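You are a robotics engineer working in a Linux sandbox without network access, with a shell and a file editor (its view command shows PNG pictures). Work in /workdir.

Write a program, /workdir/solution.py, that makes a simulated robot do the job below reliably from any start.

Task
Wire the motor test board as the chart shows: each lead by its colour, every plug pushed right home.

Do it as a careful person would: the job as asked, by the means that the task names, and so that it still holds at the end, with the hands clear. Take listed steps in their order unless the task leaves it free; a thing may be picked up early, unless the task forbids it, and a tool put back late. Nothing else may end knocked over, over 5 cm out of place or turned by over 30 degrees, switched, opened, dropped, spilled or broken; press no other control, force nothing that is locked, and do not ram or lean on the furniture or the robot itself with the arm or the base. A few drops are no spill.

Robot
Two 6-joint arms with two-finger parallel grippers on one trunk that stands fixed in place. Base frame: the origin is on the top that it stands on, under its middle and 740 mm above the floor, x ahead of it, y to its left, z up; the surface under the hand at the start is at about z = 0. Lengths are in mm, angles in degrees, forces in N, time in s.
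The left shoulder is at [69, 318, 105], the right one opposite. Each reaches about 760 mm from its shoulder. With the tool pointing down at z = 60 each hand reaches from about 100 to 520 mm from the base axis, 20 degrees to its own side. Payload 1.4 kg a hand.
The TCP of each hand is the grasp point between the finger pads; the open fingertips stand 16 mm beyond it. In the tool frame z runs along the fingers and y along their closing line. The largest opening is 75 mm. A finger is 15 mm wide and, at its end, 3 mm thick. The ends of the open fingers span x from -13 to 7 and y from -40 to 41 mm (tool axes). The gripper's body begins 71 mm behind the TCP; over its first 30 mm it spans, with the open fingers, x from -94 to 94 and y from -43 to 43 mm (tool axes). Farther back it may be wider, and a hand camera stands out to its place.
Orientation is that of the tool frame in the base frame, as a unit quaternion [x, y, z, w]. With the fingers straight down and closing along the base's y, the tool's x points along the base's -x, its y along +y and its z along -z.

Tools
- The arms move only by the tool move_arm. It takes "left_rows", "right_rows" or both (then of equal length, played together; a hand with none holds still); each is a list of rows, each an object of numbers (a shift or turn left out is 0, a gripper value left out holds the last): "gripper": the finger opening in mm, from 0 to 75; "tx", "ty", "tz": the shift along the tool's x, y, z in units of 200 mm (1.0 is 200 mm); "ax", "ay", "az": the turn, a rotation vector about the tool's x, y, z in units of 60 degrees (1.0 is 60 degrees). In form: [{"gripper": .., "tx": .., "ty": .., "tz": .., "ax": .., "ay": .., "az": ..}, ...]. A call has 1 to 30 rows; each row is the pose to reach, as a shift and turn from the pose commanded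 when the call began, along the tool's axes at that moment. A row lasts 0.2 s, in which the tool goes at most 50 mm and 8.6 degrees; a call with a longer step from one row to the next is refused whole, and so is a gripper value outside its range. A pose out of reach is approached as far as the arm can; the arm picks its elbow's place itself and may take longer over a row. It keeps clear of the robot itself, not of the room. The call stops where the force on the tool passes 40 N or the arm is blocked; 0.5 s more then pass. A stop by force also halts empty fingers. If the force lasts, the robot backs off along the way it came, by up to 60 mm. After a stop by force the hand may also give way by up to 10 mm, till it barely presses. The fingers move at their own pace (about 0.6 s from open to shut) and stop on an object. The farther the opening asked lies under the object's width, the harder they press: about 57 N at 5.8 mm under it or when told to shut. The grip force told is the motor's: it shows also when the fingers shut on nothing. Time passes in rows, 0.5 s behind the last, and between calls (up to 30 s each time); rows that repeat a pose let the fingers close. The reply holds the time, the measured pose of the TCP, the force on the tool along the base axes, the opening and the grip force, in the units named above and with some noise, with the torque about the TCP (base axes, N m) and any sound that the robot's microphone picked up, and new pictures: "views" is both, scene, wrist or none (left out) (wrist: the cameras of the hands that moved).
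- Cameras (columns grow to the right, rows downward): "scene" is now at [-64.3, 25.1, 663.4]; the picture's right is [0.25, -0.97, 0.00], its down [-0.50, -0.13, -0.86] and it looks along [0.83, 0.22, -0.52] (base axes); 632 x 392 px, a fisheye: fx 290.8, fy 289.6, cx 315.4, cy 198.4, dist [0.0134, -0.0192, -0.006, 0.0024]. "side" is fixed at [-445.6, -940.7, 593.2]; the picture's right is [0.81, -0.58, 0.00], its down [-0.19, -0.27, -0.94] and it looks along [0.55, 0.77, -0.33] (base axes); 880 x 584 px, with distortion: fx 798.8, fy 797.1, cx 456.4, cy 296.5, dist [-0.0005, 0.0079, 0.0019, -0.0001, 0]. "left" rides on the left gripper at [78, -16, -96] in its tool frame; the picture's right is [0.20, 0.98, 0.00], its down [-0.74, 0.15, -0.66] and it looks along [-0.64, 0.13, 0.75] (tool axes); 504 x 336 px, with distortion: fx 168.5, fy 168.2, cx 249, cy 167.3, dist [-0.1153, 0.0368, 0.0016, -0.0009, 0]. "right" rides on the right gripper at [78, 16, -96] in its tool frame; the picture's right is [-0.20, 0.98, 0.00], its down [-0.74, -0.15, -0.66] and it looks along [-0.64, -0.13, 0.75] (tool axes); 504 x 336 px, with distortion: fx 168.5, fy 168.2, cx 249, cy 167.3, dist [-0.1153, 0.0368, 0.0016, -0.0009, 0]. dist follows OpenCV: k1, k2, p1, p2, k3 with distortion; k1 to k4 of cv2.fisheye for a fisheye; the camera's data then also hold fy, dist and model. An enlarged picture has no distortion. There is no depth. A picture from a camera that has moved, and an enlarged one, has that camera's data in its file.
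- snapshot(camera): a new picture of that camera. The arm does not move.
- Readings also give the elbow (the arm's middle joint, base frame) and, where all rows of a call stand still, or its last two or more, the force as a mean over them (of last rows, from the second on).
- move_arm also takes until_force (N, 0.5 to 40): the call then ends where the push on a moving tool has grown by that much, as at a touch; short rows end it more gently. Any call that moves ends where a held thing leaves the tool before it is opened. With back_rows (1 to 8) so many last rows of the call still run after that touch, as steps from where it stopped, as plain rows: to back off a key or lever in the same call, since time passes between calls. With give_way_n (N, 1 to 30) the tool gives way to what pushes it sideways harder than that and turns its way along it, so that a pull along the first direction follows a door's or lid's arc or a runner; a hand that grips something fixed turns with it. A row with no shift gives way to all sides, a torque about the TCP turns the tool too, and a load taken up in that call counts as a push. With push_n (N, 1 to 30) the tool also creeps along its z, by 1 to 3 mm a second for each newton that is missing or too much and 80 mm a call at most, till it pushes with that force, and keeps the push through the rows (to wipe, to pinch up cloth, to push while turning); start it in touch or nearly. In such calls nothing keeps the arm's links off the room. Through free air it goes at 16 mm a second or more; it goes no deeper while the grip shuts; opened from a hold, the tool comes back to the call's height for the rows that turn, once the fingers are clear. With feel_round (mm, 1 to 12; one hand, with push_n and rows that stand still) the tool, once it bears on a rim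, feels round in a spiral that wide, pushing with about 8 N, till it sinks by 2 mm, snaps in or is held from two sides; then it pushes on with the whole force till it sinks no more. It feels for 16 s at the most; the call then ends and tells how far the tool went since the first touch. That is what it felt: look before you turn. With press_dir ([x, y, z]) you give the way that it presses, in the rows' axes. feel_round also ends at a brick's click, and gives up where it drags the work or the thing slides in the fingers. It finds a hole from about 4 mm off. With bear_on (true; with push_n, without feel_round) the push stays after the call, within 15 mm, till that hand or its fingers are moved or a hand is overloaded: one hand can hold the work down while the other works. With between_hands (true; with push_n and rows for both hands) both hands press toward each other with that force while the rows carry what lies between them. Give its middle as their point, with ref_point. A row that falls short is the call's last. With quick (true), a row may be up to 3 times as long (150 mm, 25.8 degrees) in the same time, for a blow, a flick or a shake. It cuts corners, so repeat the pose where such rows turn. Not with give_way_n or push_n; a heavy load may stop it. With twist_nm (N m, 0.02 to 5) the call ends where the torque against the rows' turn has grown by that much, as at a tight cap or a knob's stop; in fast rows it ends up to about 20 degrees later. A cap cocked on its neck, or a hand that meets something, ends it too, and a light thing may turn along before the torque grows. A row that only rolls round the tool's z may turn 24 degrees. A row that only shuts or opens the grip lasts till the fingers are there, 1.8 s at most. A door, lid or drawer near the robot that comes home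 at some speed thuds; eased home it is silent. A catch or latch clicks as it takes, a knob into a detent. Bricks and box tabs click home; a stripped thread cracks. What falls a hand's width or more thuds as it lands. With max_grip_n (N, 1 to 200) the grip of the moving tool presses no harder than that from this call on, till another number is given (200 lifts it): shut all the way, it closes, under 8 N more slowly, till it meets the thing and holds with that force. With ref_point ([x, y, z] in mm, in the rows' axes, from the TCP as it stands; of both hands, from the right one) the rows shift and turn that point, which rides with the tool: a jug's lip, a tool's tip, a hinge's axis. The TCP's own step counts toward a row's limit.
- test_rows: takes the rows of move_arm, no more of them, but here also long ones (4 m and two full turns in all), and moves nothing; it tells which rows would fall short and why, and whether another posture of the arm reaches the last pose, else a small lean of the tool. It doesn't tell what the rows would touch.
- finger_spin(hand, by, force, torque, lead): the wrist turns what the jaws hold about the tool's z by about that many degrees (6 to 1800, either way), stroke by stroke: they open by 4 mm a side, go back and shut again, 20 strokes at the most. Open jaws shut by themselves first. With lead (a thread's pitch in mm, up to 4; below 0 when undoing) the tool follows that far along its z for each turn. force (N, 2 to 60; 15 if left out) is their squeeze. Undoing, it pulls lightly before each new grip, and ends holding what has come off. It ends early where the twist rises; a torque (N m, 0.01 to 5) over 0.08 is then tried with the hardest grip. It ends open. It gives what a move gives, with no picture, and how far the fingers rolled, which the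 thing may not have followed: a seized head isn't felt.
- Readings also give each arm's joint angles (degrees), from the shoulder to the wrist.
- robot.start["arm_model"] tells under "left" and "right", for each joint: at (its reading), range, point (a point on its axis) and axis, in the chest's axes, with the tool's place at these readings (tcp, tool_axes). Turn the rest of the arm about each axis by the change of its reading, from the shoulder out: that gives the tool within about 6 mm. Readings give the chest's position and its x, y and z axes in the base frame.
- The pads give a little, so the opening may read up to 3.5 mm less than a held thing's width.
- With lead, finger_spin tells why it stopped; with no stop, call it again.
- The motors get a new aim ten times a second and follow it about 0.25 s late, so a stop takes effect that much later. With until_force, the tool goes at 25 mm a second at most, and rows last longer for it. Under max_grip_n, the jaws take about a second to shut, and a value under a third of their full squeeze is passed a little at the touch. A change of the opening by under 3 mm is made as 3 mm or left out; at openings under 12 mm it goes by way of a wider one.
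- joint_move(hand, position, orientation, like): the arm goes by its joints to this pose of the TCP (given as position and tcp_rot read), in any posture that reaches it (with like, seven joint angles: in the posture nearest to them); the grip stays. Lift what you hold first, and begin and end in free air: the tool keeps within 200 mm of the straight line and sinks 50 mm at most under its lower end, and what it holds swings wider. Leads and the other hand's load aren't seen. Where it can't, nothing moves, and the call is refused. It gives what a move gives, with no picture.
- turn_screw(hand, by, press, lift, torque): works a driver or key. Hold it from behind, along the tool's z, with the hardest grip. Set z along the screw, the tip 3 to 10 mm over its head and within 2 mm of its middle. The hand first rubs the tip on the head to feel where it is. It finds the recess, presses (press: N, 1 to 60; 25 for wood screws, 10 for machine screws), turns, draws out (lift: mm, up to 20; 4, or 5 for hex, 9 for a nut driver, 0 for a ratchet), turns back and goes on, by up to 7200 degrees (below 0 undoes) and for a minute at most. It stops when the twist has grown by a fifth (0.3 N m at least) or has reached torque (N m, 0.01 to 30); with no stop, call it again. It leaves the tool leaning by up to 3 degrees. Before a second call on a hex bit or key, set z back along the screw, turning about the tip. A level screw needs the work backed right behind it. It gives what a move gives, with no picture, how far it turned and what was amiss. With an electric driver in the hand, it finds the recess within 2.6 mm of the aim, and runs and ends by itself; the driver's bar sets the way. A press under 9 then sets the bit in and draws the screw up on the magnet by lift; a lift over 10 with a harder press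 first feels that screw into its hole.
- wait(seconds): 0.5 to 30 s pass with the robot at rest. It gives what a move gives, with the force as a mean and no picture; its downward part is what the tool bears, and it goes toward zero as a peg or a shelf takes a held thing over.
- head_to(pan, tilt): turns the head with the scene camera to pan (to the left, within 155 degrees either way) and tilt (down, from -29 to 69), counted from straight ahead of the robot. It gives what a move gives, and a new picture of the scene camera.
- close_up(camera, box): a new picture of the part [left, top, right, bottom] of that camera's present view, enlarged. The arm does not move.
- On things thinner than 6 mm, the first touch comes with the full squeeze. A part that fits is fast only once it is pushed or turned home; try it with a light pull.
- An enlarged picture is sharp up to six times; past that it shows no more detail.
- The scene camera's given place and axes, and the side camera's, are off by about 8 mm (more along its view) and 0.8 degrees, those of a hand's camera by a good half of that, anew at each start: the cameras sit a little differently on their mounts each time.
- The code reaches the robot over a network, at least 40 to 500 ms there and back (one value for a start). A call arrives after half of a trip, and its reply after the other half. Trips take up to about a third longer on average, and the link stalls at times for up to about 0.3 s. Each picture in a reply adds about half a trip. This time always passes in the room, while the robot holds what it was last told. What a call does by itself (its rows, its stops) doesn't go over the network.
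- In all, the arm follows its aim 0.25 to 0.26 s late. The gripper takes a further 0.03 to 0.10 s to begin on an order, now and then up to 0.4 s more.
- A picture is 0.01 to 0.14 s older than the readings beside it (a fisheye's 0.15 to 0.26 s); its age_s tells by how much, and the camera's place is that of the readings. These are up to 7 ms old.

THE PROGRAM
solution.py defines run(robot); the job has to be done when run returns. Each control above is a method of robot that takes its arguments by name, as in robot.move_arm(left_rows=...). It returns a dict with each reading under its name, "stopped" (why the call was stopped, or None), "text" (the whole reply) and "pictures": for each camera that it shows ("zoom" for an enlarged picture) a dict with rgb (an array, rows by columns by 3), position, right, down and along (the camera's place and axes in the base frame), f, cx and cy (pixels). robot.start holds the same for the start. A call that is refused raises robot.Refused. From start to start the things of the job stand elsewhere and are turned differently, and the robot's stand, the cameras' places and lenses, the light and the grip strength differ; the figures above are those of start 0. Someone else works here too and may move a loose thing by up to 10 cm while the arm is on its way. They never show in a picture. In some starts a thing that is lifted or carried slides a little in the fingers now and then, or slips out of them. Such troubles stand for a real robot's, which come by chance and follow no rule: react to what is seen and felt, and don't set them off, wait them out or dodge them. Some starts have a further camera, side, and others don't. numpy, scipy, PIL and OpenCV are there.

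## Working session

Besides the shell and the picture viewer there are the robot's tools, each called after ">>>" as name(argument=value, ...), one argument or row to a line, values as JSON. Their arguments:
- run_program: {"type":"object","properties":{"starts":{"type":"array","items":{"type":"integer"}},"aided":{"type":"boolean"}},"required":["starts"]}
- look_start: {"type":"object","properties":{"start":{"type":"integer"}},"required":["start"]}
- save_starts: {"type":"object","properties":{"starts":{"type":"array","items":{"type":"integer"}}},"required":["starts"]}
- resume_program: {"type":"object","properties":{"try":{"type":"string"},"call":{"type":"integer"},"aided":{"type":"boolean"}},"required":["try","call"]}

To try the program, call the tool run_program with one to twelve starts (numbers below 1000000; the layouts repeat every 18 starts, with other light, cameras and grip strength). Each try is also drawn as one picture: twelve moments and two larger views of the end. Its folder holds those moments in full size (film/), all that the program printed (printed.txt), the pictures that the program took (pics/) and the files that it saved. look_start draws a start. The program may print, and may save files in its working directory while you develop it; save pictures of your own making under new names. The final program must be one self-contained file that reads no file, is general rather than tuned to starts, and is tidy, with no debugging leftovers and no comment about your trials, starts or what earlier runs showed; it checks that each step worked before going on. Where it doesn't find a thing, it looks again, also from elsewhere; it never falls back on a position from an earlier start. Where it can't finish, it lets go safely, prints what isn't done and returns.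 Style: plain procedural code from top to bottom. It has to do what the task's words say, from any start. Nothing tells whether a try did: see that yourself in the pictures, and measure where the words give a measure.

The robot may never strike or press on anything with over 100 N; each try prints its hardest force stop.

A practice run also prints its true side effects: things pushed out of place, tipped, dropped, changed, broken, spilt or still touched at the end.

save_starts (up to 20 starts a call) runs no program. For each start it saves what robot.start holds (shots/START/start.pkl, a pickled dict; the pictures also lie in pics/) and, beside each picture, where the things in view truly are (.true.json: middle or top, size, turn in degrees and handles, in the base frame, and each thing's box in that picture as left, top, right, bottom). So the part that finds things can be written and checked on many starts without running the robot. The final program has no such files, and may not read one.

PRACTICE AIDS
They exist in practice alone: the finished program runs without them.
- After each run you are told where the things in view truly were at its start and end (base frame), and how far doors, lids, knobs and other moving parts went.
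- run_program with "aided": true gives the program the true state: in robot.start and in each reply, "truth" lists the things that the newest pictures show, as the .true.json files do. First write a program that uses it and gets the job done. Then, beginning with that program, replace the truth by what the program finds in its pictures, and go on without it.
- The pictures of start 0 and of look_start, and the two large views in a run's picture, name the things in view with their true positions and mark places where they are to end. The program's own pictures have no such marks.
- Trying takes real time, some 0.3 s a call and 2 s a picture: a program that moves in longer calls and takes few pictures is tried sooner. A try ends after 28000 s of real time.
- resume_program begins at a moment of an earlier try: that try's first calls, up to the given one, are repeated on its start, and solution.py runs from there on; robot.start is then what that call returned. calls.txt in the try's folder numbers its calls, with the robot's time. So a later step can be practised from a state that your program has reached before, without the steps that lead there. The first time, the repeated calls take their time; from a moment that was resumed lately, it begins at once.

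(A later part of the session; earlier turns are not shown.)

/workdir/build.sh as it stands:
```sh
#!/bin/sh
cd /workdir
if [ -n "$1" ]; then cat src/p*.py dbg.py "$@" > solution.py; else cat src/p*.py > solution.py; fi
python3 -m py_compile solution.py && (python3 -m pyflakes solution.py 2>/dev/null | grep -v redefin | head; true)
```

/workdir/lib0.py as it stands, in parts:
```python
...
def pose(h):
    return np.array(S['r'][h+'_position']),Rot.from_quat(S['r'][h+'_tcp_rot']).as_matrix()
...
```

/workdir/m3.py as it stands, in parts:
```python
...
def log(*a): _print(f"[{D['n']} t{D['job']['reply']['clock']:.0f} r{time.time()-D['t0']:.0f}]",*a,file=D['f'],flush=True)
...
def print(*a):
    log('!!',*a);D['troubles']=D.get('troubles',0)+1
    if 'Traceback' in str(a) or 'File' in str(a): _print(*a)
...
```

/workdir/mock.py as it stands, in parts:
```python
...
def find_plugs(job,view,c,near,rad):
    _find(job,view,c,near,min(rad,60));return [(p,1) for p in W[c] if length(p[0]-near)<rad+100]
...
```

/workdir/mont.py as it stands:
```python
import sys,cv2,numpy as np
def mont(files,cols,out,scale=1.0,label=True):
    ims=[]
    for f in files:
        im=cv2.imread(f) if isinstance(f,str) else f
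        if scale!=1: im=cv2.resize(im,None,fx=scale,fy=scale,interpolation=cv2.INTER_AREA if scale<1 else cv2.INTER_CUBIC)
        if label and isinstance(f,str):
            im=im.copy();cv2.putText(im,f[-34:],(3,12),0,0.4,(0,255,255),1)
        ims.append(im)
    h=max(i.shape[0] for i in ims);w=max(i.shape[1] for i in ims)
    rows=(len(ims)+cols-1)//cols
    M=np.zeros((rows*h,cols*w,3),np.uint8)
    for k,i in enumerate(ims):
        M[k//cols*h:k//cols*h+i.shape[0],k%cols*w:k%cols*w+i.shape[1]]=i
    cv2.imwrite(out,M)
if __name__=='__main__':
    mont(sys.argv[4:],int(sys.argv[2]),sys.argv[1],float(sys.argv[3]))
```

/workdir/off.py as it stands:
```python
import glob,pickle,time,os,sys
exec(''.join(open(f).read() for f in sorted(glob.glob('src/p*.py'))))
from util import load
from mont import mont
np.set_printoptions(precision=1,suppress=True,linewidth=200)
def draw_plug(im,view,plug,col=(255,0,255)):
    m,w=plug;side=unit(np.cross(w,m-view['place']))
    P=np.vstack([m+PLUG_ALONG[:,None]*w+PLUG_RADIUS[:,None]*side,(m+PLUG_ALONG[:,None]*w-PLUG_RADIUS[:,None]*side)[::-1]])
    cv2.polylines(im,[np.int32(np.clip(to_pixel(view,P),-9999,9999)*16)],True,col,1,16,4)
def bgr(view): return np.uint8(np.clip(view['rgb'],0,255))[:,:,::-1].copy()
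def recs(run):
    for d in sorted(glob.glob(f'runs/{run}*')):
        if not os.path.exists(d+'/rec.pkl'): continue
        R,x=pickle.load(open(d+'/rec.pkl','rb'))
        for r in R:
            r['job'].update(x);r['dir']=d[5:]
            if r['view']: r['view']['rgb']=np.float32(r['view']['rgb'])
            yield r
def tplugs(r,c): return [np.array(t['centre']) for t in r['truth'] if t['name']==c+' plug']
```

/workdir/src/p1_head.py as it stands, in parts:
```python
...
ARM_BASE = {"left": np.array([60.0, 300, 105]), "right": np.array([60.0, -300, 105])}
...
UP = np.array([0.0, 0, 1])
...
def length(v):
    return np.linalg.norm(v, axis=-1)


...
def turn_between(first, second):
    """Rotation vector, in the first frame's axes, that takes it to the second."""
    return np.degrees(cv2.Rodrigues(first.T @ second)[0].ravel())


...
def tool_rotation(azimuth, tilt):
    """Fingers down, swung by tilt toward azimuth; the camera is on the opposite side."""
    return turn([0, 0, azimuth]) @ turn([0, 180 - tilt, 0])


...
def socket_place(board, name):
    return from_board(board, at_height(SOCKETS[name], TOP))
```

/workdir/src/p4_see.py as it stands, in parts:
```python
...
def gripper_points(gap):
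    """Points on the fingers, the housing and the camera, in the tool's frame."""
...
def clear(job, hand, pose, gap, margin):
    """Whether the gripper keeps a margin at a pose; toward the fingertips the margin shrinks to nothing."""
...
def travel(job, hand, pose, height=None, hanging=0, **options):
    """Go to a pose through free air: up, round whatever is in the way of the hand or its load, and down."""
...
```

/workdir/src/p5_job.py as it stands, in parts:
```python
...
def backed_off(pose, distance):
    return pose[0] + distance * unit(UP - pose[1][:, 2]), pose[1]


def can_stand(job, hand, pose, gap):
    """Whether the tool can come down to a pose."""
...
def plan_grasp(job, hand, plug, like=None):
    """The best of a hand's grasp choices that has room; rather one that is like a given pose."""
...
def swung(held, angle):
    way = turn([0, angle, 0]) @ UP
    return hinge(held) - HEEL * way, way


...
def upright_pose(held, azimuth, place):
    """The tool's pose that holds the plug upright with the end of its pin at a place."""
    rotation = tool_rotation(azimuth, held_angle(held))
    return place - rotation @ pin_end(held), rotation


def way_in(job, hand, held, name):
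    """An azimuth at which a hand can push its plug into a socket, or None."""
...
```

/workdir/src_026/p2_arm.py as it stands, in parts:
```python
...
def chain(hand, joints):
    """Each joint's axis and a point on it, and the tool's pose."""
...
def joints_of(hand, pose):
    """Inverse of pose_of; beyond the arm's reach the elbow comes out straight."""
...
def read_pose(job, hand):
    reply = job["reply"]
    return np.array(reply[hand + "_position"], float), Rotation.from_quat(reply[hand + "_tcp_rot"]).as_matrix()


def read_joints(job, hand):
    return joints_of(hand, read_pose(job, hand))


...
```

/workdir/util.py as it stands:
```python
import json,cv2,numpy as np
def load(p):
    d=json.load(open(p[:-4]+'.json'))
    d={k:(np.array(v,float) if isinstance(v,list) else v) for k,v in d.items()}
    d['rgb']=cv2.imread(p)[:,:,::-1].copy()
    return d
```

>>> run_program(
  starts=[0,6,4,15],
  aided=true,
)

```text
start 0: the program ran to its end; ended at 570 s after 390 calls; force stops 2, the hardest at 43 N; side effects: none; picture: runs/031_start0/film.png
truly, at the start (base frame, mm): red lead middle [134.0, 759.0, 3.0]; red plug middle [107.0, 679.0, 6.0], turned -5.0 degrees; red plug middle [149.0, 676.0, 6.0], turned 176.0 degrees; black lead middle [316.0, 774.0, 3.0]; black plug middle [285.0, 695.0, 6.0], turned -7.0 degrees; black plug middle [327.0, 690.0, 6.0], turned 174.0 degrees; blue lead middle [493.0, 672.0, 3.0]; blue plug middle [467.0, 592.0, 6.0], turned -4.0 degrees; blue plug middle [509.0, 589.0, 6.0], turned 177.0 degrees; yellow lead middle [424.0, 684.0, 3.0]; yellow plug middle [394.0, 605.0, 6.0], turned -8.0 degrees; yellow plug middle [435.0, 600.0, 6.0], turned 174.0 degrees; green lead middle [449.0, -236.0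, 3.0]; green plug middle [414.0, -159.0, 6.0], turned -170.0 degrees; green plug middle [455.0, -152.0, 6.0], turned 10.0 degrees; white lead middle [531.0, -347.0, 3.0]
truly, at the end (base frame, mm): red lead middle [221.0, 292.0, 24.0]; red plug middle [219.0, 351.0, 17.0], turned 90.0 degrees; red plug middle [164.0, 323.0, 6.0], turned -25.0 degrees; black lead middle [309.0, 135.0, 82.0]; black plug middle [248.0, 95.0, 44.0], turned 112.0 degrees; black plug middle [320.0, 203.0, 44.0], turned -178.0 degrees; blue lead middle [493.0, 672.0, 3.0]; blue plug middle [467.0, 592.0, 6.0], turned -4.0 degrees; blue plug middle [509.0, 589.0, 6.0], turned 177.0 degrees; yellow lead middle [424.0, 684.0, 3.0]; yellow plug middle [394.0, 605.0, 6.0], turned -8.0 degrees; yellow plug middle [435.0, 600.0, 6.0], turned 174.0 degrees; green lead middle [449.0, -236.0, 3.0]; green plug middle [414.0, -159.0, 6.0], turned -170.0 degrees; green plug middle [455.0, -152.0, 6.0], turned 10.0 degrees; white lead middle [531.0, -347.0, 3.0]
2 seated 6 troubles 883 s

start 6: the program ran to its end; ended at 756 s after 427 calls; force stops 0; side effects: none; picture: runs/031_start6/film.png
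truly, at the start (base frame, mm): red lead middle [220.0, 514.0, 3.0]; red plug middle [183.0, 438.0, 6.0], turned -13.0 degrees; red plug middle [224.0, 430.0, 6.0], turned 168.0 degrees; black lead middle [384.0, 409.0, 3.0]; black plug middle [357.0, 329.0, 6.0], turned -5.0 degrees; black plug middle [399.0, 325.0, 6.0], turned 176.0 degrees; blue lead middle [464.0, 413.0, 3.0]; blue plug middle [458.0, 338.0, 6.0], turned -7.0 degrees; blue plug middle [500.0, 333.0, 6.0], turned 173.0 degrees; yellow lead middle [485.0, 550.0, 3.0]; yellow plug middle [451.0, 473.0, 6.0], turned 97.0 degrees; yellow plug middle [493.0, 466.0, 6.0], turned 172.0 degrees; green lead middle [435.0, -514.0, 3.0]; green plug middle [408.0, -434.0, 6.0], turned -175.0 degrees; green plug middle [450.0, -430.0, 6.0], turned 4.0 degrees; white lead middle [602.0, -539.0, 3.0]
truly, at the end (base frame, mm): red lead middle [220.0, 514.0, 3.0]; red plug middle [183.0, 438.0, 6.0], turned -13.0 degrees; red plug middle [224.0, 430.0, 6.0], turned 168.0 degrees; black lead middle [314.0, -137.0, 41.0]; black plug middle [285.0, -145.0, 19.0], turned -150.0 degrees; black plug middle [286.0, -118.0, 26.0], turned 83.0 degrees; blue lead middle [464.0, 413.0, 3.0]; blue plug middle [458.0, 338.0, 6.0], turned -7.0 degrees; blue plug middle [500.0, 333.0, 6.0], turned 173.0 degrees; yellow lead middle [485.0, 550.0, 3.0]; yellow plug middle [451.0, 473.0, 6.0], turned 97.0 degrees; yellow plug middle [493.0, 466.0, 6.0], turned 172.0 degrees; green lead middle [435.0, -514.0, 3.0]; green plug middle [408.0, -434.0, 6.0], turned -175.0 degrees; green plug middle [450.0, -430.0, 6.0], turned 4.0 degrees; white lead middle [602.0, -539.0, 3.0]
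0 seated 6 troubles 1028 s

start 4: the program ran to its end; ended at 764 s after 505 calls; force stops 0; side effects: none; picture: runs/031_start4/film.png
truly, at the start (base frame, mm): red lead middle [209.0, 629.0, 3.0]; red plug middle [157.0, 562.0, 6.0], turned -24.0 degrees; red plug middle [195.0, 545.0, 6.0], turned 157.0 degrees; black lead middle [292.0, 651.0, 3.0]; black plug middle [277.0, 568.0, 6.0], turned 3.0 degrees; black plug middle [320.0, 571.0, 6.0], turned -173.0 degrees; blue lead middle [287.0, 553.0, 3.0]; blue plug middle [317.0, 474.0, 6.0], turned 34.0 degrees; blue plug middle [351.0, 498.0, 6.0], turned -144.0 degrees; yellow lead middle [547.0, 502.0, 3.0]; yellow plug middle [532.0, 419.0, 6.0], turned 4.0 degrees; yellow plug middle [574.0, 422.0, 6.0], turned -175.0 degrees; green lead middle [376.0, -387.0, 3.0]; green plug middle [377.0, -304.0, 7.0], turned -57.0 degrees; green plug middle [420.0, -313.0, 6.0], turned 165.0 degrees; white lead middle [590.0, -499.0, 3.0]
truly, at the end (base frame, mm): red lead middle [245.0, 98.0, 51.0]; red plug middle [247.0, 39.0, 45.0], turned 67.0 degrees; red plug middle [238.0, 167.0, 44.0], turned 165.0 degrees; black lead middle [295.0, 45.0, 58.0]; black plug middle [251.0, -30.0, 44.0], turned 100.0 degrees; black plug middle [316.0, 83.0, 44.0], turned -101.0 degrees; blue lead middle [287.0, 553.0, 3.0]; blue plug middle [317.0, 474.0, 6.0], turned 34.0 degrees; blue plug middle [351.0, 498.0, 6.0], turned -144.0 degrees; yellow lead middle [547.0, 502.0, 3.0]; yellow plug middle [532.0, 419.0, 6.0], turned 4.0 degrees; yellow plug middle [574.0, 422.0, 6.0], turned -175.0 degrees; green lead middle [376.0, -387.0, 3.0]; green plug middle [377.0, -304.0, 7.0], turned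 -57.0 degrees; green plug middle [420.0, -313.0, 6.0], turned 165.0 degrees; white lead middle [590.0, -499.0, 3.0]
3 seated 6 troubles 1050 s

start 15: the program ran to its end; ended at 65 s after 43 calls; force stops 0; side effects: none; picture: runs/031_start15/film.png
truly, at the start (base frame, mm): red lead middle [155.0, 782.0, 3.0]; red plug middle [126.0, 702.0, 6.0], turned -6.0 degrees; red plug middle [168.0, 698.0, 6.0], turned 175.0 degrees; black lead middle [410.0, 730.0, 3.0]; black plug middle [407.0, 645.0, 6.0], turned 12.0 degrees; black plug middle [448.0, 654.0, 6.0], turned -167.0 degrees; blue lead middle [326.0, 786.0, 3.0]; blue plug middle [291.0, 709.0, 6.0], turned -10.0 degrees; blue plug middle [332.0, 702.0, 6.0], turned 171.0 degrees; yellow lead middle [536.0, 796.0, 3.0]; yellow plug middle [486.0, 728.0, 6.0], turned -22.0 degrees; yellow plug middle [525.0, 712.0, 6.0], turned 159.0 degrees; green lead middle [434.0, -207.0, 3.0]; green plug middle [390.0, -136.0, 6.0], turned 16.0 degrees; green plug middle [429.0, -121.0, 6.0], turned 17.0 degrees; white lead middle [467.0, -221.0, 4.0]
truly, at the end (base frame, mm): red lead middle [155.0, 782.0, 3.0]; red plug middle [126.0, 702.0, 6.0], turned -6.0 degrees; red plug middle [168.0, 698.0, 6.0], turned 175.0 degrees; black lead middle [410.0, 730.0, 3.0]; black plug middle [407.0, 645.0, 6.0], turned 12.0 degrees; black plug middle [448.0, 654.0, 6.0], turned -167.0 degrees; blue lead middle [326.0, 786.0, 3.0]; blue plug middle [291.0, 709.0, 6.0], turned -10.0 degrees; blue plug middle [332.0, 702.0, 6.0], turned 171.0 degrees; yellow lead middle [536.0, 796.0, 3.0]; yellow plug middle [486.0, 728.0, 6.0], turned -22.0 degrees; yellow plug middle [525.0, 712.0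, 6.0], turned 159.0 degrees; green lead middle [434.0, -207.0, 3.0]; green plug middle [390.0, -136.0, 6.0], turned 16.0 degrees; green plug middle [429.0, -121.0, 6.0], turned 17.0 degrees; white lead middle [467.0, -221.0, 4.0]
31, in way_in
    if can_stand(job, hand, upright_pose(held, azimuth, socket - 9 * UP), 26):
       ~~~~~~~~~^^^^^^^^^^^^^^^^^^^^^^^^^^^^^^^^^^^^^^^^^^^^^^^^^^^^^^^^^^^^^
  File "solution.py", line 1088, in can_stand
    and clear(job, hand, landed, gap, 10) and clear(job, hand, above, gap + 12, 10))
        ~~~~~^^^^^^^^^^^^^^^^^^^^^^^^^^^^
  File "solution.py", line 810, in clear
    room = np.minimum(room_around(job, points), length(points[:, None] - upper_arm).min(1) - 42)
                      ~~~~~~~~~~~^^^^^^^^^^^^^
  File "solution.py", line 785, in room_around
    gaps.append(outside_boxes(job["chart"][0], job["chart"][1:], points))
                ~~~~~~~~~~~~~^^^^^^^^^^^^^^^^^^^^^^^^^^^^^^^^^^^^^^^^^^^
  File "solution.py", line 775, in outside_boxes
    x0, x1, y0, y1, top = np.array(boxes).T
    ^^^^^^^^^^^^^^^^^^^
ValueError: not enough values to unpack (expected 5, got 3)
```

```bash
cd /workdir; ls runs | tail -4; python3 sm.py 031
```

```text
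031_start0
031_start15
031_start4
031_start6
## 031_start0
cal 0.42  | 64 bla>FUSE O: anchor l91 88 sw 23 Td OK8.5 | 134 bla>POWER: >>144 ['heard: pop'] ['next_plug', 'take_plug', 'pull_out'] PULL 19 Td OK8.5 | 172 bla>POWER: l63 61 sw 31 Tdd OK8.4 | 229 red>BATTER: anchor l84 BOARD [ 0.  -0.4  0. ] 82 sw 29 29 !!271  plug has slipped in fingers put | 280 red>BATTER: >>285 ["stopped in row 7 (left hand): the arm was blocked (arm near the robot's body)"] ['take_plug', 'pick', 'travel'] anchor !!286  stopped in row 7 (left hand): arm was blocked (arm near robot's body) BOARD [0.1 0.4 0. ] | 293 red>BATTER: >>296 ['stopped in row 26 (left hand): the force on the tool passed its limit at 43 N '] ['take_plug', 'pick', 'travel'] anchor !!297  stopped in row 26 (left hand): force on tool passed its limit at 43 N BOARD [-0.6 -0.8  0.2] | 304 red>BATTER: >>314 ['stopped in row 1 (left hand): the force on the tool passed its limit at 40 N '] ['take_plug', 'pick', 'set_grip'] anchor !!315  stopped in row 1 (left hand): force on tool passed its limit at 40 N  put | 324 red>BATTER: l92 65 sw 23 24 !!365  plug has slipped in fingers put | 374 red>BATTER: >>378 ["stopped in row 10 (left hand): the arm was blocked (arm near the robot's body)"] ['take_plug', 'pick', 'travel'] anchor !!379  stopped in row 10 (left hand): arm was blocked (arm near robot's body | 386 red>BATTER:
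## 031_start15
 !!38  right hand's camera does not show sockets | 43 bla>FUSE O: !!43 !! 31, in way_in
## 031_start4
cal 0.46  | 74 bla>FUSE O: l79 81 sw 18 Td OK8.2 | 149 bla>POWER: >>160 ['heard: pop'] ['next_plug', 'take_plug', 'pull_out'] PULL 22 Td OK9.1 | 191 bla>POWER: r83 74 sw 20 Td OK8.7 | 238 red>BATTER: l81 81 sw 13 Td OK8.6 | 305 red>FUSE I: >>317 ['heard: pop'] ['next_plug', 'take_plug', 'pull_out'] PULL 17 Td OK8.7 | 347 red>FUSE I: !!356  fingers did not close on plug alone | 363 red>FUSE I: l91 78 sw 15 Td OK8.5 | 416 whi>D: !!434  fingers did not close on plug alone !!441  plug has come out of socket POWER | 442 whi>D: !!448  plug is not where it seemed to be | 456 whi>D: !!475  fingers did not close on plug alone | 482 whi>D: !!494  fingers did not close on plug alone | 501 whi>D:
## 031_start6
cal 0.56  | 75 bla>FUSE O: l61 62 sw 18 sw 18 sw 16 !!122  plug cannot be stood up put | 131 bla>FUSE O: !!165  plug is not where it seemed to be BOARD [-0.3 -0.4 -0. ] | 172 bla>FUSE O: !!244  no loose plug is in sight and within reach BOARD [0.2 0.3 0. ] | 251 bla>FUSE O: l86 61 sw 16 sw 17 sw 17 !!337  plug cannot be stood up put | 346 bla>FUSE O: l63 63 sw -6 !!377  plug has slipped in fingers put BOARD [-0.3 -0.2 -0. ] | 388 bla>FUSE O: l66 78 >>415 ['stopped in row 1 (left hand): the held thing left the tool'] ['stand_up', 'swing', 'press_on'] anchor !!416  stopped in row 1 (left hand): held thing left tool; commanded pose is | 423 bla>FUSE O:
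```

```bash
cd /workdir && cat > lg.py <<'E'
# python3 lg.py RUN a b : log lines of calls a..b
import sys,re
for l in open(f'/workdir/runs/{sys.argv[1]}/log.txt'):
    m=re.match(r'\[(\d+) t\d+ r\d+\] *(.*)',l)
    if m and int(sys.argv[2])<=int(m.group(1))<=int(sys.argv[3]) and not m.group(2).endswith(('0 []',"snap'] ")): print(m.group(1),re.sub(' +',' ',m.group(2))[:int(sys.argv[4]) if len(sys.argv)>4 else 170])
E
python3 lg.py 031_start0 229 330; echo; python3 lg.py 031_start4 347 500
```

```text
229 == red ['BATTERY', 'FUSE IN'] 
231 see 360 [([-171, 476, 6], -93, 0.92), ([-212, 479, 6], -94, 0.89)]
233 see 180 [([-213, 476, 6], -94, 0.93), ([-172, 473, 6], -93, 0.86)]
235 anchor left [-0. 0.8 -1. 0.4 1.7 0.3]
237 see 55 [([-216, 473, 6], -94, 1.09), ([-175, 470, 6], -94, 1.08)]
237 plan left 21 28 [-83. 41. 65. 78. 90. -1.]
241 shut 10.8 [-0.6 0.2 -2.8]
242 picked left [-5. -0. 6.9] 84 10.8
244 laid [-119 233 30]
248 board moved [ 0. -0.4 0. ]
249 held [-5.4 -0.1 7.3] 82.4 exp 84.2 0.81 10.8 [([-74, 43, 56], 57), ([-72, 164, 21], 71)]
260 swung at [-70 60 21] -90 24,17,-0.5,11.5 22,19,0.7,11.5 14,24,0.8,11.5 5,26,0.9,10.8 -1,30,1.2,10.8
261 held [-5.9 -0.5 6.6] 28.6 exp 24.0 0.8 9.8 [([-71, 49, 62], 9), ([-86, 164, 21], 71)]
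271 held [-6.2 -0.5 6.9] 28.8 exp 28.6 0.79 9.8 [([-127, 55, 60], 25), ([-90, 163, 21], 70)]
271 !! red lead: the plug has slipped in the fingers
271 free 9.8 24,17,-0.5,11.5 22,19,0.7,11.5 14,24,0.8,11.5 5,26,0.9,10.8 -1,30,1.2,10.8
276 put down [-100 250 6]
280 == red ['BATTERY', 'FUSE IN'] 
284 see 180 [([-147, 93, 8], 46, 0.64)]
285 >> ["stopped in row 7 (left hand): the arm was blocked (arm near the robot's body); the commanded pose is now the measured one"] ['take_plug', 'pick', 'travel']
285 anchor left [ 11.6 52.2 -3.1 7.3 18.1 -48. ]
286 !! red lead: stopped in row 7 (left hand): the arm was blocked (arm near the robot's body); the commanded pose is now the measured one
286 free 39.9 24,17,-0.5,11.5 22,19,0.7,11.5 14,24,0.8,11.5 5,26,0.9,10.8 -1,30,1.2,10.8
292 board moved [0.1 0.4 0. ]
293 == red ['BATTERY', 'FUSE IN'] 
295 see 180 [([-146, 92, 6], 46, 0.57)]
296 >> ['stopped in row 26 (left hand): the force on the tool passed its limit at 43 N (the readings are from after the stop); the commanded pose is now the measured one'] ['
296 anchor left [ 16.1 16.9 10.7 -2.1 -17.4 -25.2]
297 !! red lead: stopped in row 26 (left hand): the force on the tool passed its limit at 43 N (the readings are from after the stop); the commanded pose is now the measured 
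297 free 39.9 24,17,-0.5,11.5 22,19,0.7,11.5 14,24,0.8,11.5 5,26,0.9,10.8 -1,30,1.2,10.8
303 board moved [-0.6 -0.8 0.2]
304 == red ['BATTERY', 'FUSE IN'] 
306 see 180 [([-147, 91, 7], 31, 0.73), ([-78, 164, 19], 73, 0.48)]
309 see 55 [([-78, 164, 18], 73, 0.71)]
309 plan left 50 28 [ 10. -29. 141. 61. 104. -86.]
314 >> ['stopped in row 1 (left hand): the force on the tool passed its limit at 40 N (the readings are from after the stop); the commanded pose is now the measured one'] ['t
314 anchor left [-0.3 2.3 2.7 -3.9 -0.9 0.2]
315 !! red lead: stopped in row 1 (left hand): the force on the tool passed its limit at 40 N (the readings are from after the stop); the commanded pose is now the measured o
315 free 3.1 24,17,-0.5,11.5 22,19,0.7,11.5 14,24,0.8,11.5 5,26,0.9,10.8 -1,30,1.2,10.8
320 put down [-100 250 6]
324 == red ['BATTERY', 'FUSE IN'] stuck
326 see 180 [([-146, 92, 8], 37, 0.58), ([-68, 170, 19], 69, 0.49)]
330 see 55 [([-71, 165, 19], 68, 0.76)]
330 plan left 44 28 [ 1. -35. 144. 60. 99. -113.]

347 == red ['FUSE IN'] 
349 see 180 [([-32, 130, 18], 100, 0.6)]
352 see 55 [([-30, 132, 19], 99, 1.06)]
352 plan left 28 28 [ 31. 8. 109. 70. 89. -48.]
356 shut 0.0 [2.1 2.2 7.8]
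356 !! red lead: the fingers did not close on the plug alone
356 free 0.0 3.4/4 4.9/13 10.0/18 12.1/21
363 == red ['FUSE IN'] 
365 see 180 [([-32, 131, 18], 99, 0.6)]
369 see 55 [([-30, 133, 19], 99, 1.06)]
369 plan left 130 28 [ 23. -1. 116. 65. 78. -56.]
372 see 55 [([-31, 131, 20], 100, 0.98)]
372 plan left 124 28 [ 29. -4. 118. 60. 89. -35.]
377 shut 10.0 [ 0.3 0.5 -1.1]
378 picked left [-5.9 0. 9.2] 91 10.0
382 held [-5.3 -0.2 9.8] 78.3 exp 91.2 0.48 10.0 [([-70, 42, 58], 46), ([-71, 88, 44], 0)]
395 swung at [-70 60 21] -86 27,20,0.4,10.9 26,20,1.6,10.9 25,20,2.7,10.9 24,21,3.7,10.9 23,21,4.8,11.1 10,20,3.5,10.9 -0,31,2.4,10.9
396 held [-6. -0. 8.4] 15.1 exp 24.0 0.58 10.0 [([-67, 47, 67], 8), ([-71, 89, 44], 1)]
400 held [-6. 0. 8.5] 15.0 exp 15.1 0.64 10.0 [([-79, -47, 53], 1), ([-71, 88, 44], 0)]
400 touch az -54 hinge [-7.4 0.3 11. ] socket off [ 2.7 -1.6] 0.61
404 down [-0.8 -0.4 -1.4]
409 push True [ 0.5 -0.1 -8.5] ['snap'] 1.4/3 4.9/10 10.2/15 11.0/18
416 == white ['D', '4'] 
420 see 360 [([-88, 87, 36], 100, 0.47)]
422 see 180 [([-93, -20, 46], 2, 0.62)]
426 see 55 [([-95, -40, 36], 91, 0.54)]
426 plan left 45 28 [ 75. -4. 115. 64. 103. -102.]
429 see 55 [([-61, -80, 36], -73, 0.44), ([-96, -81, 36], -76, 0.42), ([-97, -36, 36], 91, 0.42)]
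429 plan left 52 28 [ 76. 32. 78. 85. 109. -38.]
434 shut 0.0 [ 2.2 -0.9 3. ]
434 !! white lead: the fingers did not close on the plug alone
434 free 0.0 1.4/3 4.9/10 10.2/15 11.0/18
441 !! black lead: the plug has come out of socket POWER
442 == white ['D', '4'] 
444 see 180 [([-78, -124, 40], 26, 0.5), ([-78, -20, 41], 14, 0.49)]
448 see 55 []
448 !! white lead: the plug is not where it seemed to be
448 free 40.0 1.4/3 4.9/10 10.2/15 11.0/18
456 == white ['D', '4'] 
458 see 180 [([-92, -20, 46], 5, 0.61), ([-78, -126, 40], 22, 0.45)]
462 see 55 [([-60, -39, 36], 95, 0.44)]
462 plan left 34 28 [ 80. -3. 117. 61. 110. -94.]
465 see 55 [([-95, -60, 36], -84, 0.62), ([-61, -37, 36], 93, 0.49), ([-95, -34, 36], 96, 0.47)]
465 plan left 14 28 [ 56. 29. 75. 81. 86. -29.]
475 shut 0.5 [ 0.4 1.4 18.4]
475 !! white lead: the fingers did not close on the plug alone
475 free 0.5 1.4/3 4.9/10 10.2/15 11.0/18
482 == white ['D', '4'] 
484 see 180 [([-79, -125, 40], 24, 0.53), ([-78, -20, 40], 8, 0.51)]
488 see 55 [([-95, -40, 36], 91, 0.47)]
488 plan left 153 28 [ 75. -8. 123. 55. 109. -111.]
491 see 55 [([-94, -38, 36], 92, 0.54), ([-94, -56, 36], -90, 0.43)]
491 plan left 153 28 [ 65. 12. 97. 66. 90. -52.]
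494 shut 0.0 [ 3.5 -1.9 1. ]
494 !! white lead: the fingers did not close on the plug alone
494 free 0.0 1.4/3 4.9/10 10.2/15 11.0/18
```

```bash
cd /workdir && python3 lg.py 031_start6 75 423 230 | grep -v "see\|plan\|anchor\|board"; cat > t6.py <<'E'
from off import *
import off
job,_=pickle.load(open('runs/031_start0/job229.pkl','rb'))
for r in recs('031_start0'):
    if r['kind']=='held' and r['n'] in(261,271): print(r['n'],read_joints(r['job'],'left'),r['job']['command']['left'])
held=swung((np.array([-5.9,0,6.6])+11*UP,UP),28.6)
s=socket_place(job['board'],'BATTERY');print(s,way_in(job,'left',held,'BATTERY'))
for az in range(-100,101,20):
    p=upright_pose(held,az,s);print(az,joints_of('left',p),can_stand(job,'left',p,26))
for n,k in((280,284),(293,295)):
    job,_=pickle.load(open(f'runs/031_start0/job{n}.pkl','rb'));r=[r for r in recs('031_start0') if r['n']==k][0]
    p=find_plugs(r['job'],r['view'],'red',r['near'],180)[0][0];c,pose,gap=plan_grasp(job,'left',p)
    off.move=lambda job,h,route,**k:[print('  ',i,joints_of(h,q),q[0],clear(job,h,q,40,25),clear(job,h,q,40,0)) for i,q in enumerate(route) if i%3==0]
    print(p[0],c,joints_of('left',pose));travel(job,'left',backed_off(pose,45))
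E
python3 t6.py
```

```text
75 == black ['FUSE OUT', 'POWER'] 
86 shut 10.5 [-0.5 -0.5 -2.5]
87 picked left [-4.4 0. 5.6] 61 10.5
90 laid [-222 -106 30]
94 held [-4.7 -0.5 5.3] 62.4 exp 60.8 0.75 10.5 [([-161, -65, 10], 67), ([-47, -49, 59], 44)]
105 swung at [-56 -52 21] 1 19,19,-0.6,11.5 16,22,1.2,11.5 9,26,1.2,11.5 5,29,1.3,11.5 -4,30,1.1,11.5
106 held [-5.2 -0.9 4.2] 17.5 exp 24.0 0.67 10.3 [([-162, -62, 10], 68), ([-49, -47, 61], 4)]
113 swung at [-56 -52 21] 1 1,29,-0.0,11.1
114 held [-5.3 -0.9 4.4] 17.6 exp 24.0 0.68 10.3 [([-164, -62, 10], 69), ([-45, -47, 59], 5)]
121 swung at [-56 -52 21] 1 -1,28,0.2,10.9
122 held [-5.7 -1.2 3.5] 15.6 exp 24.0 0.69 10.1 [([-165, -61, 10], 69), ([-46, -48, 60], 7)]
122 !! black lead: the plug cannot be stood up
122 free 10.1 -1,28,0.2,10.9
127 put down [-50 250 6]
131 == black ['FUSE OUT', 'POWER'] 
165 free 39.9 -1,28,0.2,10.9
172 == black ['FUSE OUT', 'POWER'] 
244 !! black lead: no loose plug is in sight and within reach
244 free 26.0 -1,28,0.2,10.9
251 == black ['FUSE OUT', 'POWER'] 
302 shut 10.1 [-3.5 -1. 0.6]
303 picked left [-9.2 0. 11.7] 86 10.1
306 laid [-120 -250 30]
310 held [-7.9 0.2 10. ] 60.7 exp 85.6 0.65 10.1 [([-45, -48, 50], 31), ([-131, -52, 13], 59)]
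320 swung at [-56 -52 21] 1 20,18,0.3,10.9 18,21,1.6,10.9 11,25,1.7,10.9 5,27,1.8,10.9 -1,28,1.8,10.9
321 held [-8.3 -0. 8.7] 16.2 exp 24.0 0.67 10.1 [([-51, -48, 64], 7), ([-133, -51, 13], 59)]
328 swung at [-56 -52 21] 1 2,25,-0.1,10.9
329 held [-8.4 -0.1 8.5] 16.9 exp 24.0 0.65 10.1 [([-50, -48, 60], 6), ([-132, -51, 13], 59)]
336 swung at [-56 -52 21] 1
337 held [-8.3 -0.1 8.4] 16.7 exp 24.0 0.67 10.1 [([-48, -52, 59], 6), ([-132, -51, 13], 59)]
337 !! black lead: the plug cannot be stood up
337 free 10.1
342 put down [-50 250 6]
346 == black ['FUSE OUT', 'POWER'] stuck
355 shut 10.1 [-1.5 -2.1 -0.6]
356 picked left [-7. -0. 6.7] 63 10.1
359 laid [ -74 -258 30]
363 held [-5.6 -0.7 6.3] 63.2 exp 63.1 0.54 10.1 [([-47, -50, 59], 43), ([-134, -57, 13], 57)]
376 swung at [-56 -52 21] 1 21,19,-0.2,10.9 17,20,0.7,10.9 15,24,1.1,10.9 10,30,0.6,10.9 5,32,-0.5,10.9 -3,33,1.0,10.9
377 held [-6.2 0.5 16.3] -6.0 exp 24.0 0.5 10.1 [([-51, -49, 66], 7), ([-142, -53, 11], 67)]
377 !! black lead: the plug has slipped in the fingers
377 free 10.1 21,19,-0.2,10.9 17,20,0.7,10.9 15,24,1.1,10.9 10,30,0.6,10.9 5,32,-0.5,10.9 -3,33,1.0,10.9
383 put down [-50 250 6]
388 == black ['FUSE OUT', 'POWER'] 
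397 shut 10.1 [ 0.3 -1.3 -0. ]
398 picked left [-6.5 0. 7.9] 66 10.1
401 laid [ -28 -251 30]
405 held [-6.4 -0.1 8.1] 77.8 exp 65.6 0.87 10.1 [([-40, -73, 20], 72), ([-48, -49, 66], 60)]
415 >> ['stopped in row 1 (left hand): the held thing left the tool; the commanded pose is now the measured one'] ['stand_up', 'swing', 'press_on']
416 !! black lead: stopped in row 1 (left hand): the held thing left the tool; the commanded pose is now the measured one
416 free 0.0 25,17,-0.3,10.9 23,17,1.8,10.9 22,22,2.2,10.9 20,22,2.7,10.9 16,25,2.3,10.9
423 == black ['FUSE OUT', 'POWER'] 
261 [  7.8 -17.6 128.2  66.8  70.6 -86.1] [  7.8 -18.2 127.6  67.5  70.9 -85.9]
271 [ 12.5 -23.3 132.3  67.5  83.2 -13.2] [ 12.7 -16.9 140.1  20.3 135.   42.2]
[250.7 291.7  30. ] 37.51296699123248
-100 [ -11.4  -10.4  127.6   74.1   63.5 -114.1] False
-80 [-12.5 -17.4 132.5  66.3  61.4 -92.8] True
-60 [-11.7 -25.2 137.5  58.   63.  -69.4] True
-40 [ -8.7 -32.4 141.8  50.8  68.9 -45. ] True
-20 [ -3.4 -37.4 144.6  46.2  79.  -20.8] False
0 [  3.4 -38.9 145.4  45.   91.6   2.9] False
20 [  9.9 -36.4 144.   47.1 103.8  26.8] False
40 [ 14.6 -30.7 140.8  52.4 113.   51.1] True
60 [ 17.1 -23.2 136.3  60.  117.8  75.3] True
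80 [ 17.3 -15.6 131.2  68.3 118.3  98.3] True
100 [ 15.9  -8.8 126.4  75.8 115.5 119. ] False
[175.4 294.1   8.2] 56.0 [ 58.  -13.3 151.4  62.1 107.5 -59.9]
   0 [  8.3 -19.5 124.4  85.7  80.3 -40.5] [165.4 284.9 116.3] True True
   3 [ 22.8 -21.3 127.6  85.8  88.4 -39.4] [154.1 285.7 111.1] False True
   6 [ 37.4 -23.1 130.9  85.9  96.5 -38.3] [150.5 288.5 108.8] False False
   9 [ 52.1 -24.9 134.1  86.  104.6 -37.1] [154.1 289.  109.5] False False
   12 [ 66.8 -26.7 137.2  86.1 112.6 -35.8] [162.4 283.6 112.8] False False
   15 [ 70.9 -25.6 140.8  82.2 113.9 -43.1] [168.8 275.7  98.7] False False
[176.3 293.8   5.9] 56.0 [ 58.  -12.7 151.9  60.8 107.6 -60.2]
   0 [-49.7 -11.7 106.6  75.3  90.   -0.1] [197.8 462.9 158.3] True True
   3 [-35.3  -0.4 111.4  76.9  92.8 -15.9] [206.4 428.5 106. ] True True
   6 [-20.9  10.7 116.3  78.5  95.8 -31.6] [200.2 395.9  66.8] True True
   9 [ -6.4  21.8 121.3  80.   98.8 -47.2] [184.7 371.8  40.2] False True
   12 [  8.   32.9 126.3  81.6 101.9 -62.7] [166.2 358.4  24.9] False False
   15 [ 22.4  44.  131.4  83.1 105.1 -78.1] [149.8 354.7  19.9] False False
   18 [ 36.8  55.2 136.5  84.7 108.2 -93.4] [139.2 357.8  25.1] False False
   21 [  51.1   66.5  141.5   86.3  111.3 -108.5] [136.9 362.9  40.9] False False
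   24 [  52.6   59.3  142.1   88.4  110.6 -107.9] [141.6 354.   49.8] False False
   27 [  50.1   43.3  140.4   89.2  107.7 -100.8] [146.9 339.3  51.7] False False
   30 [ 49.4  28.  139.2  88.2 105.1 -93.6] [152.1 324.5  53.6] False False
   33 [ 50.3  13.5 139.   85.5 103.3 -85.3] [157.3 309.8  55.6] False False
   36 [ 53.   -0.2 140.   81.4 103.  -75.3] [162.5 295.1  57.5] False True
   39 [ 58.2 -12.9 142.4  76.1 105.2 -62.6] [167.7 280.3  59.4] False True
```

```bash
cd /workdir && cat > m6.py <<'E'
def main(job):
    out=[];h='right';origin,axes=read_pose(job,h);first=True
    for z in(15,60,120):
      for tilt in(-25,0,20,38):
        for az in range(-120,121,20):
            R=tool_rotation(az,tilt);poses=[(np.array([60+r,-300.,z]),R) for r in range(320,69,-10)]
            rows=[dict(zip(("tx","ty","tz","ax","ay","az"),np.r_[(p-origin)@axes/200,turn_between(axes,R)/60].tolist())) for p,R in poses]
            try: r=job['robot'].test_rows(right_rows=rows);t=r['text']
            except Exception as e: t=str(e)
            out.append((z,tilt,az,t))
    pickle.dump(out,open('probe.pkl','wb'))
E
./build.sh m6.py; ls *.pkl *.json *.npy 2>/dev/null; cat tfind.py | head -20
```

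```text
ba.pkl
cal.pkl
cal2.pkl
exec(open('off.py').read())
from collections import defaultdict
S=defaultdict(lambda:([],[],[]));ims=[];t0=time.time();n=0
for r in recs(sys.argv[1]):
    if r['kind'] not in('head','hand'): continue
    job,v=r['job'],r['view'];job.setdefault('shift',{h:np.zeros(3) for h in HANDS});rad=r.get('radius',50)
    for c in (sys.argv[2:] or COLOURS):
        T=tplugs(r,c);P=find_plugs(job,v,c,r['near'],rad);k=(c,rad);n+=1
        for p,q in P:
            ok=any(length(p[0]-t)<27 for t in T);S[k][0 if ok else 1].append(round(q*100))
            if (ok and q<.55 or not ok and q>.55) and c!='white':
                im=bgr(v);draw_plug(im,v,p);u=np.int32(to_pixel(v,p[0]));w=int(40*v['lens'][0,0]/length(p[0]-v['place']))
                im=cv2.resize(cv2.getRectSubPix(im,(2*w,2*w),(float(u[0]),float(u[1]))),(160,160));cv2.putText(im,f'{c[:3]} {q:.2f} {ok}',(2,12),0,.4,(0,255,255));ims.append(im)
        S[k][2].extend(1 for t in T if length(t-r['near'])<rad and in_picture(v,t,15) and in_sight(job,v,t[None])[0] and not any(length(p[0]-t)<27 for p,q in P))
for k,(a,b,c) in sorted(S.items()): print(k,len(a),'true',sorted(a)[:5],np.median(a) if a else 0,'false',sorted(b)[-6:],'missed',len(c))
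print((time.time()-t0)/n)
if ims: mont(ims[:40],10,'v/a.png')
```

>>> run_program(
  starts=[0],
  aided=true,
)

```text
start 0: the program ran to its end; ended at 15 s after 156 calls; force stops 0; side effects: none; picture: runs/032_start0/film.png
truly, at the start (base frame, mm): red lead middle [134.0, 759.0, 3.0]; red plug middle [107.0, 679.0, 6.0], turned -5.0 degrees; red plug middle [149.0, 676.0, 6.0], turned 176.0 degrees; black lead middle [316.0, 774.0, 3.0]; black plug middle [285.0, 695.0, 6.0], turned -7.0 degrees; black plug middle [327.0, 690.0, 6.0], turned 174.0 degrees; blue lead middle [493.0, 672.0, 3.0]; blue plug middle [467.0, 592.0, 6.0], turned -4.0 degrees; blue plug middle [509.0, 589.0, 6.0], turned 177.0 degrees; yellow lead middle [424.0, 684.0, 3.0]; yellow plug middle [394.0, 605.0, 6.0], turned -8.0 degrees; yellow plug middle [435.0, 600.0, 6.0], turned 174.0 degrees; green lead middle [449.0, -236.0, 3.0]; green plug middle [414.0, -159.0, 6.0], turned -170.0 degrees; green plug middle [455.0, -152.0, 6.0], turned 10.0 degrees; white lead middle [531.0, -347.0, 3.0]
truly, at the end (base frame, mm): red lead middle [134.0, 759.0, 3.0]; red plug middle [107.0, 679.0, 6.0], turned -5.0 degrees; red plug middle [149.0, 676.0, 6.0], turned 176.0 degrees; black lead middle [316.0, 774.0, 3.0]; black plug middle [285.0, 695.0, 6.0], turned -7.0 degrees; black plug middle [327.0, 690.0, 6.0], turned 174.0 degrees; blue lead middle [493.0, 672.0, 3.0]; blue plug middle [467.0, 592.0, 6.0], turned -4.0 degrees; blue plug middle [509.0, 589.0, 6.0], turned 177.0 degrees; yellow lead middle [424.0, 684.0, 3.0]; yellow plug middle [394.0, 605.0, 6.0], turned -8.0 degrees; yellow plug middle [435.0, 600.0, 6.0], turned 174.0 degrees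; green lead middle [449.0, -236.0, 3.0]; green plug middle [414.0, -159.0, 6.0], turned -170.0 degrees; green plug middle [455.0, -152.0, 6.0], turned 10.0 degrees; white lead middle [531.0, -347.0, 3.0]
```

```bash
cd /workdir && python3 - <<'E'
import pickle
P=pickle.load(open('runs/032_start0/probe.pkl','rb'))
for k in(19,32,84,88,130): print(P[k])
E
```

```text
(15, 0, 0, "right hand would fall short: row 17, 18, 19, 20, 21, 22, 23, 24, 25, 26 (row 17: the arm would meet the robot's body; short by 5.0 mm and 0.0 degrees; no clear posture reaches the last pose from here)")
(15, 20, 0, "right hand would fall short: row 14, 15, 16, 17, 18, 19, 20, 21, 22, 23, 24, 25, 26 (row 14: the arm would meet the robot's body; short by 9.0 mm and 0.0 degrees; no clear posture reaches the last pose from here)")
(60, 20, 0, "right hand would fall short: row 15, 16, 17, 18, 19, 20, 21, 22, 23, 24, 25, 26 (row 15: the arm would meet the robot's body; short by 13.0 mm and 0.0 degrees; no clear posture reaches the last pose from here; it does with the tool turned by [-20.0, 21.0, -7.0] degrees about the base axes)")
(60, 20, 80, "right hand would fall short: row 20, 21, 22, 23, 24, 25, 26 (row 20: the arm would meet the robot's body; short by 4.0 mm and 0.0 degrees; no clear posture reaches the last pose from here)")
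(120, 20, -120, 'right hand would fall short: row 1, 2, 3, 4, 5, 6, 7, 8, 9, 10, 11, 12, 13, 14, 15, 16, 17, 18, 19, 20, 21, 22, 23, 24, 25, 26 (row 1: joint 4, 6 at its end (1 is at the shoulder); short by 1.0 mm and 6.0 degrees; no clear posture reaches the last pose from here)')
```

```bash
cd /workdir && cat > t7.py <<'E'
from off import *
P=pickle.load(open('runs/032_start0/probe.pkl','rb'));h='right';E=[];line_=''
def own(pose):
    pts=pose[0]+gripper_points(75)@pose[1].T;ua=np.linspace(*chain(h,joints_of(h,pose))[1][1:3],8)
    return length(pts[:,None]-ua).min()-42,np.maximum(length(pts[:,:2]-ARM_BASE[h][:2])-60,pts[:,2]-170).min()
for z,tilt,az,t in P:
    m=re.search(r"\(row (\d+): (.*?); short by ([\d.]+)",t)
    if az==-120: print(line_);line_=f'{z:3} {tilt:3}:'
    if m and 'body' in m.group(2):
        r=330-10*int(m.group(1))+min(10,float(m.group(3)));pose=(np.array([60+r,-300.,z]),tool_rotation(az,tilt));E.append(pose)
        line_+=' %3.0f/%3.0f/%3.0f'%(r,*own(pose))
    else: line_+='     -      '
print(line_)
pickle.dump(E,open('selfedge.pkl','wb'))
E
python3 t7.py
```

```text
 15 -25: 150/ 29/ 23 125/ 22/ 16 110/ 18/  3  80/ -8/-21     -        90/-30/-25 115/ -4/  3 120/ -5/  2 120/  1/  2 106/ 12/  2 109/ 17/  2 124/ 21/ 15 156/ 33/ 28
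 15   0: 147/ 21/ 20 130/ 22/ 21 128/ 22/ 21 117/ 16/ 13  90/-14/-32 127/-32/-38 165/  1/  3 165/ -2/ -1 136/  7/ -3 116/ 15/ 12 125/ 19/ 18 130/ 22/ 21 150/ 24/ 23
 15  20:     -       130/ 20/ 21 130/ 22/ 21 130/ 17/ 14 110/  2/-15 154/-21/-36 199/ -0/  1 198/  1/  1 137/  7/ -2 127/ 15/ 11 130/ 22/ 21 134/ 24/ 25     -      
 15  38:     -           -       129/ 21/ 20 129/ 11/  6 140/ -5/ -5 180/  5/-26 190/ 10/-27 188/  9/-20 175/ 28/ 11 125/  9/  3 130/ 22/ 21     -           -      
 60 -25: 150/ 22/ 23 130/ 23/ 21 119/ 17/ 12 100/  9/ -1  79/-21/-11     -           -           -        98/-10/  6 100/  9/ -1 118/ 17/ 11 129/ 22/ 20 150/ 22/ 23
 60   0: 149/ 21/ 22 130/ 20/ 21 130/ 22/ 23 119/ 15/ 14  95/ -6/-14  90/-28/-18 146/ -4/-14 147/ -6/-14 120/  8/-12 120/ 16/ 15 128/ 20/ 21 130/ 20/ 21 150/ 22/ 23
 60  20:     -       126/ 16/ 17 134/ 23/ 25 130/ 15/ 14 114/  4/-14 139/-21/-42 190/  1/ -8 187/ -2/ -9 130/  5/ -6 135/ 20/ 18 134/ 23/ 25 126/ 16/ 17     -      
 60  38:     -           -       130/ 20/ 21 140/ 16/ 17 130/  3/ -8 168/-23/-33 217/ -0/  0 214/  2/  2 130/  3/ -8 144/ 20/ 21 134/ 24/ 25     -           -      
120 -25: 130/ 12/  6     -           -           -           -           -           -           -           -           -           -           -       134/ 15/  9
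120   0:     -       110/  4/  1 110/  6/  3 106/  5/  4  95/  7/  7  76/-19/  6  80/-16/ 23  80/-18/  9  96/  8/  8 106/  5/  4 109/  5/  2 109/  3/  0     -      
120  20:     -           -           -       100/  2/-11  84/  5/-14     -       117/-15/  5  98/-14/  5  88/  7/-12 104/  5/ -7     -           -           -      
120  38:     -           -           -           -           -           -       190/ -1/-15 180/ -5/-17     -           -           -           -           -      
```

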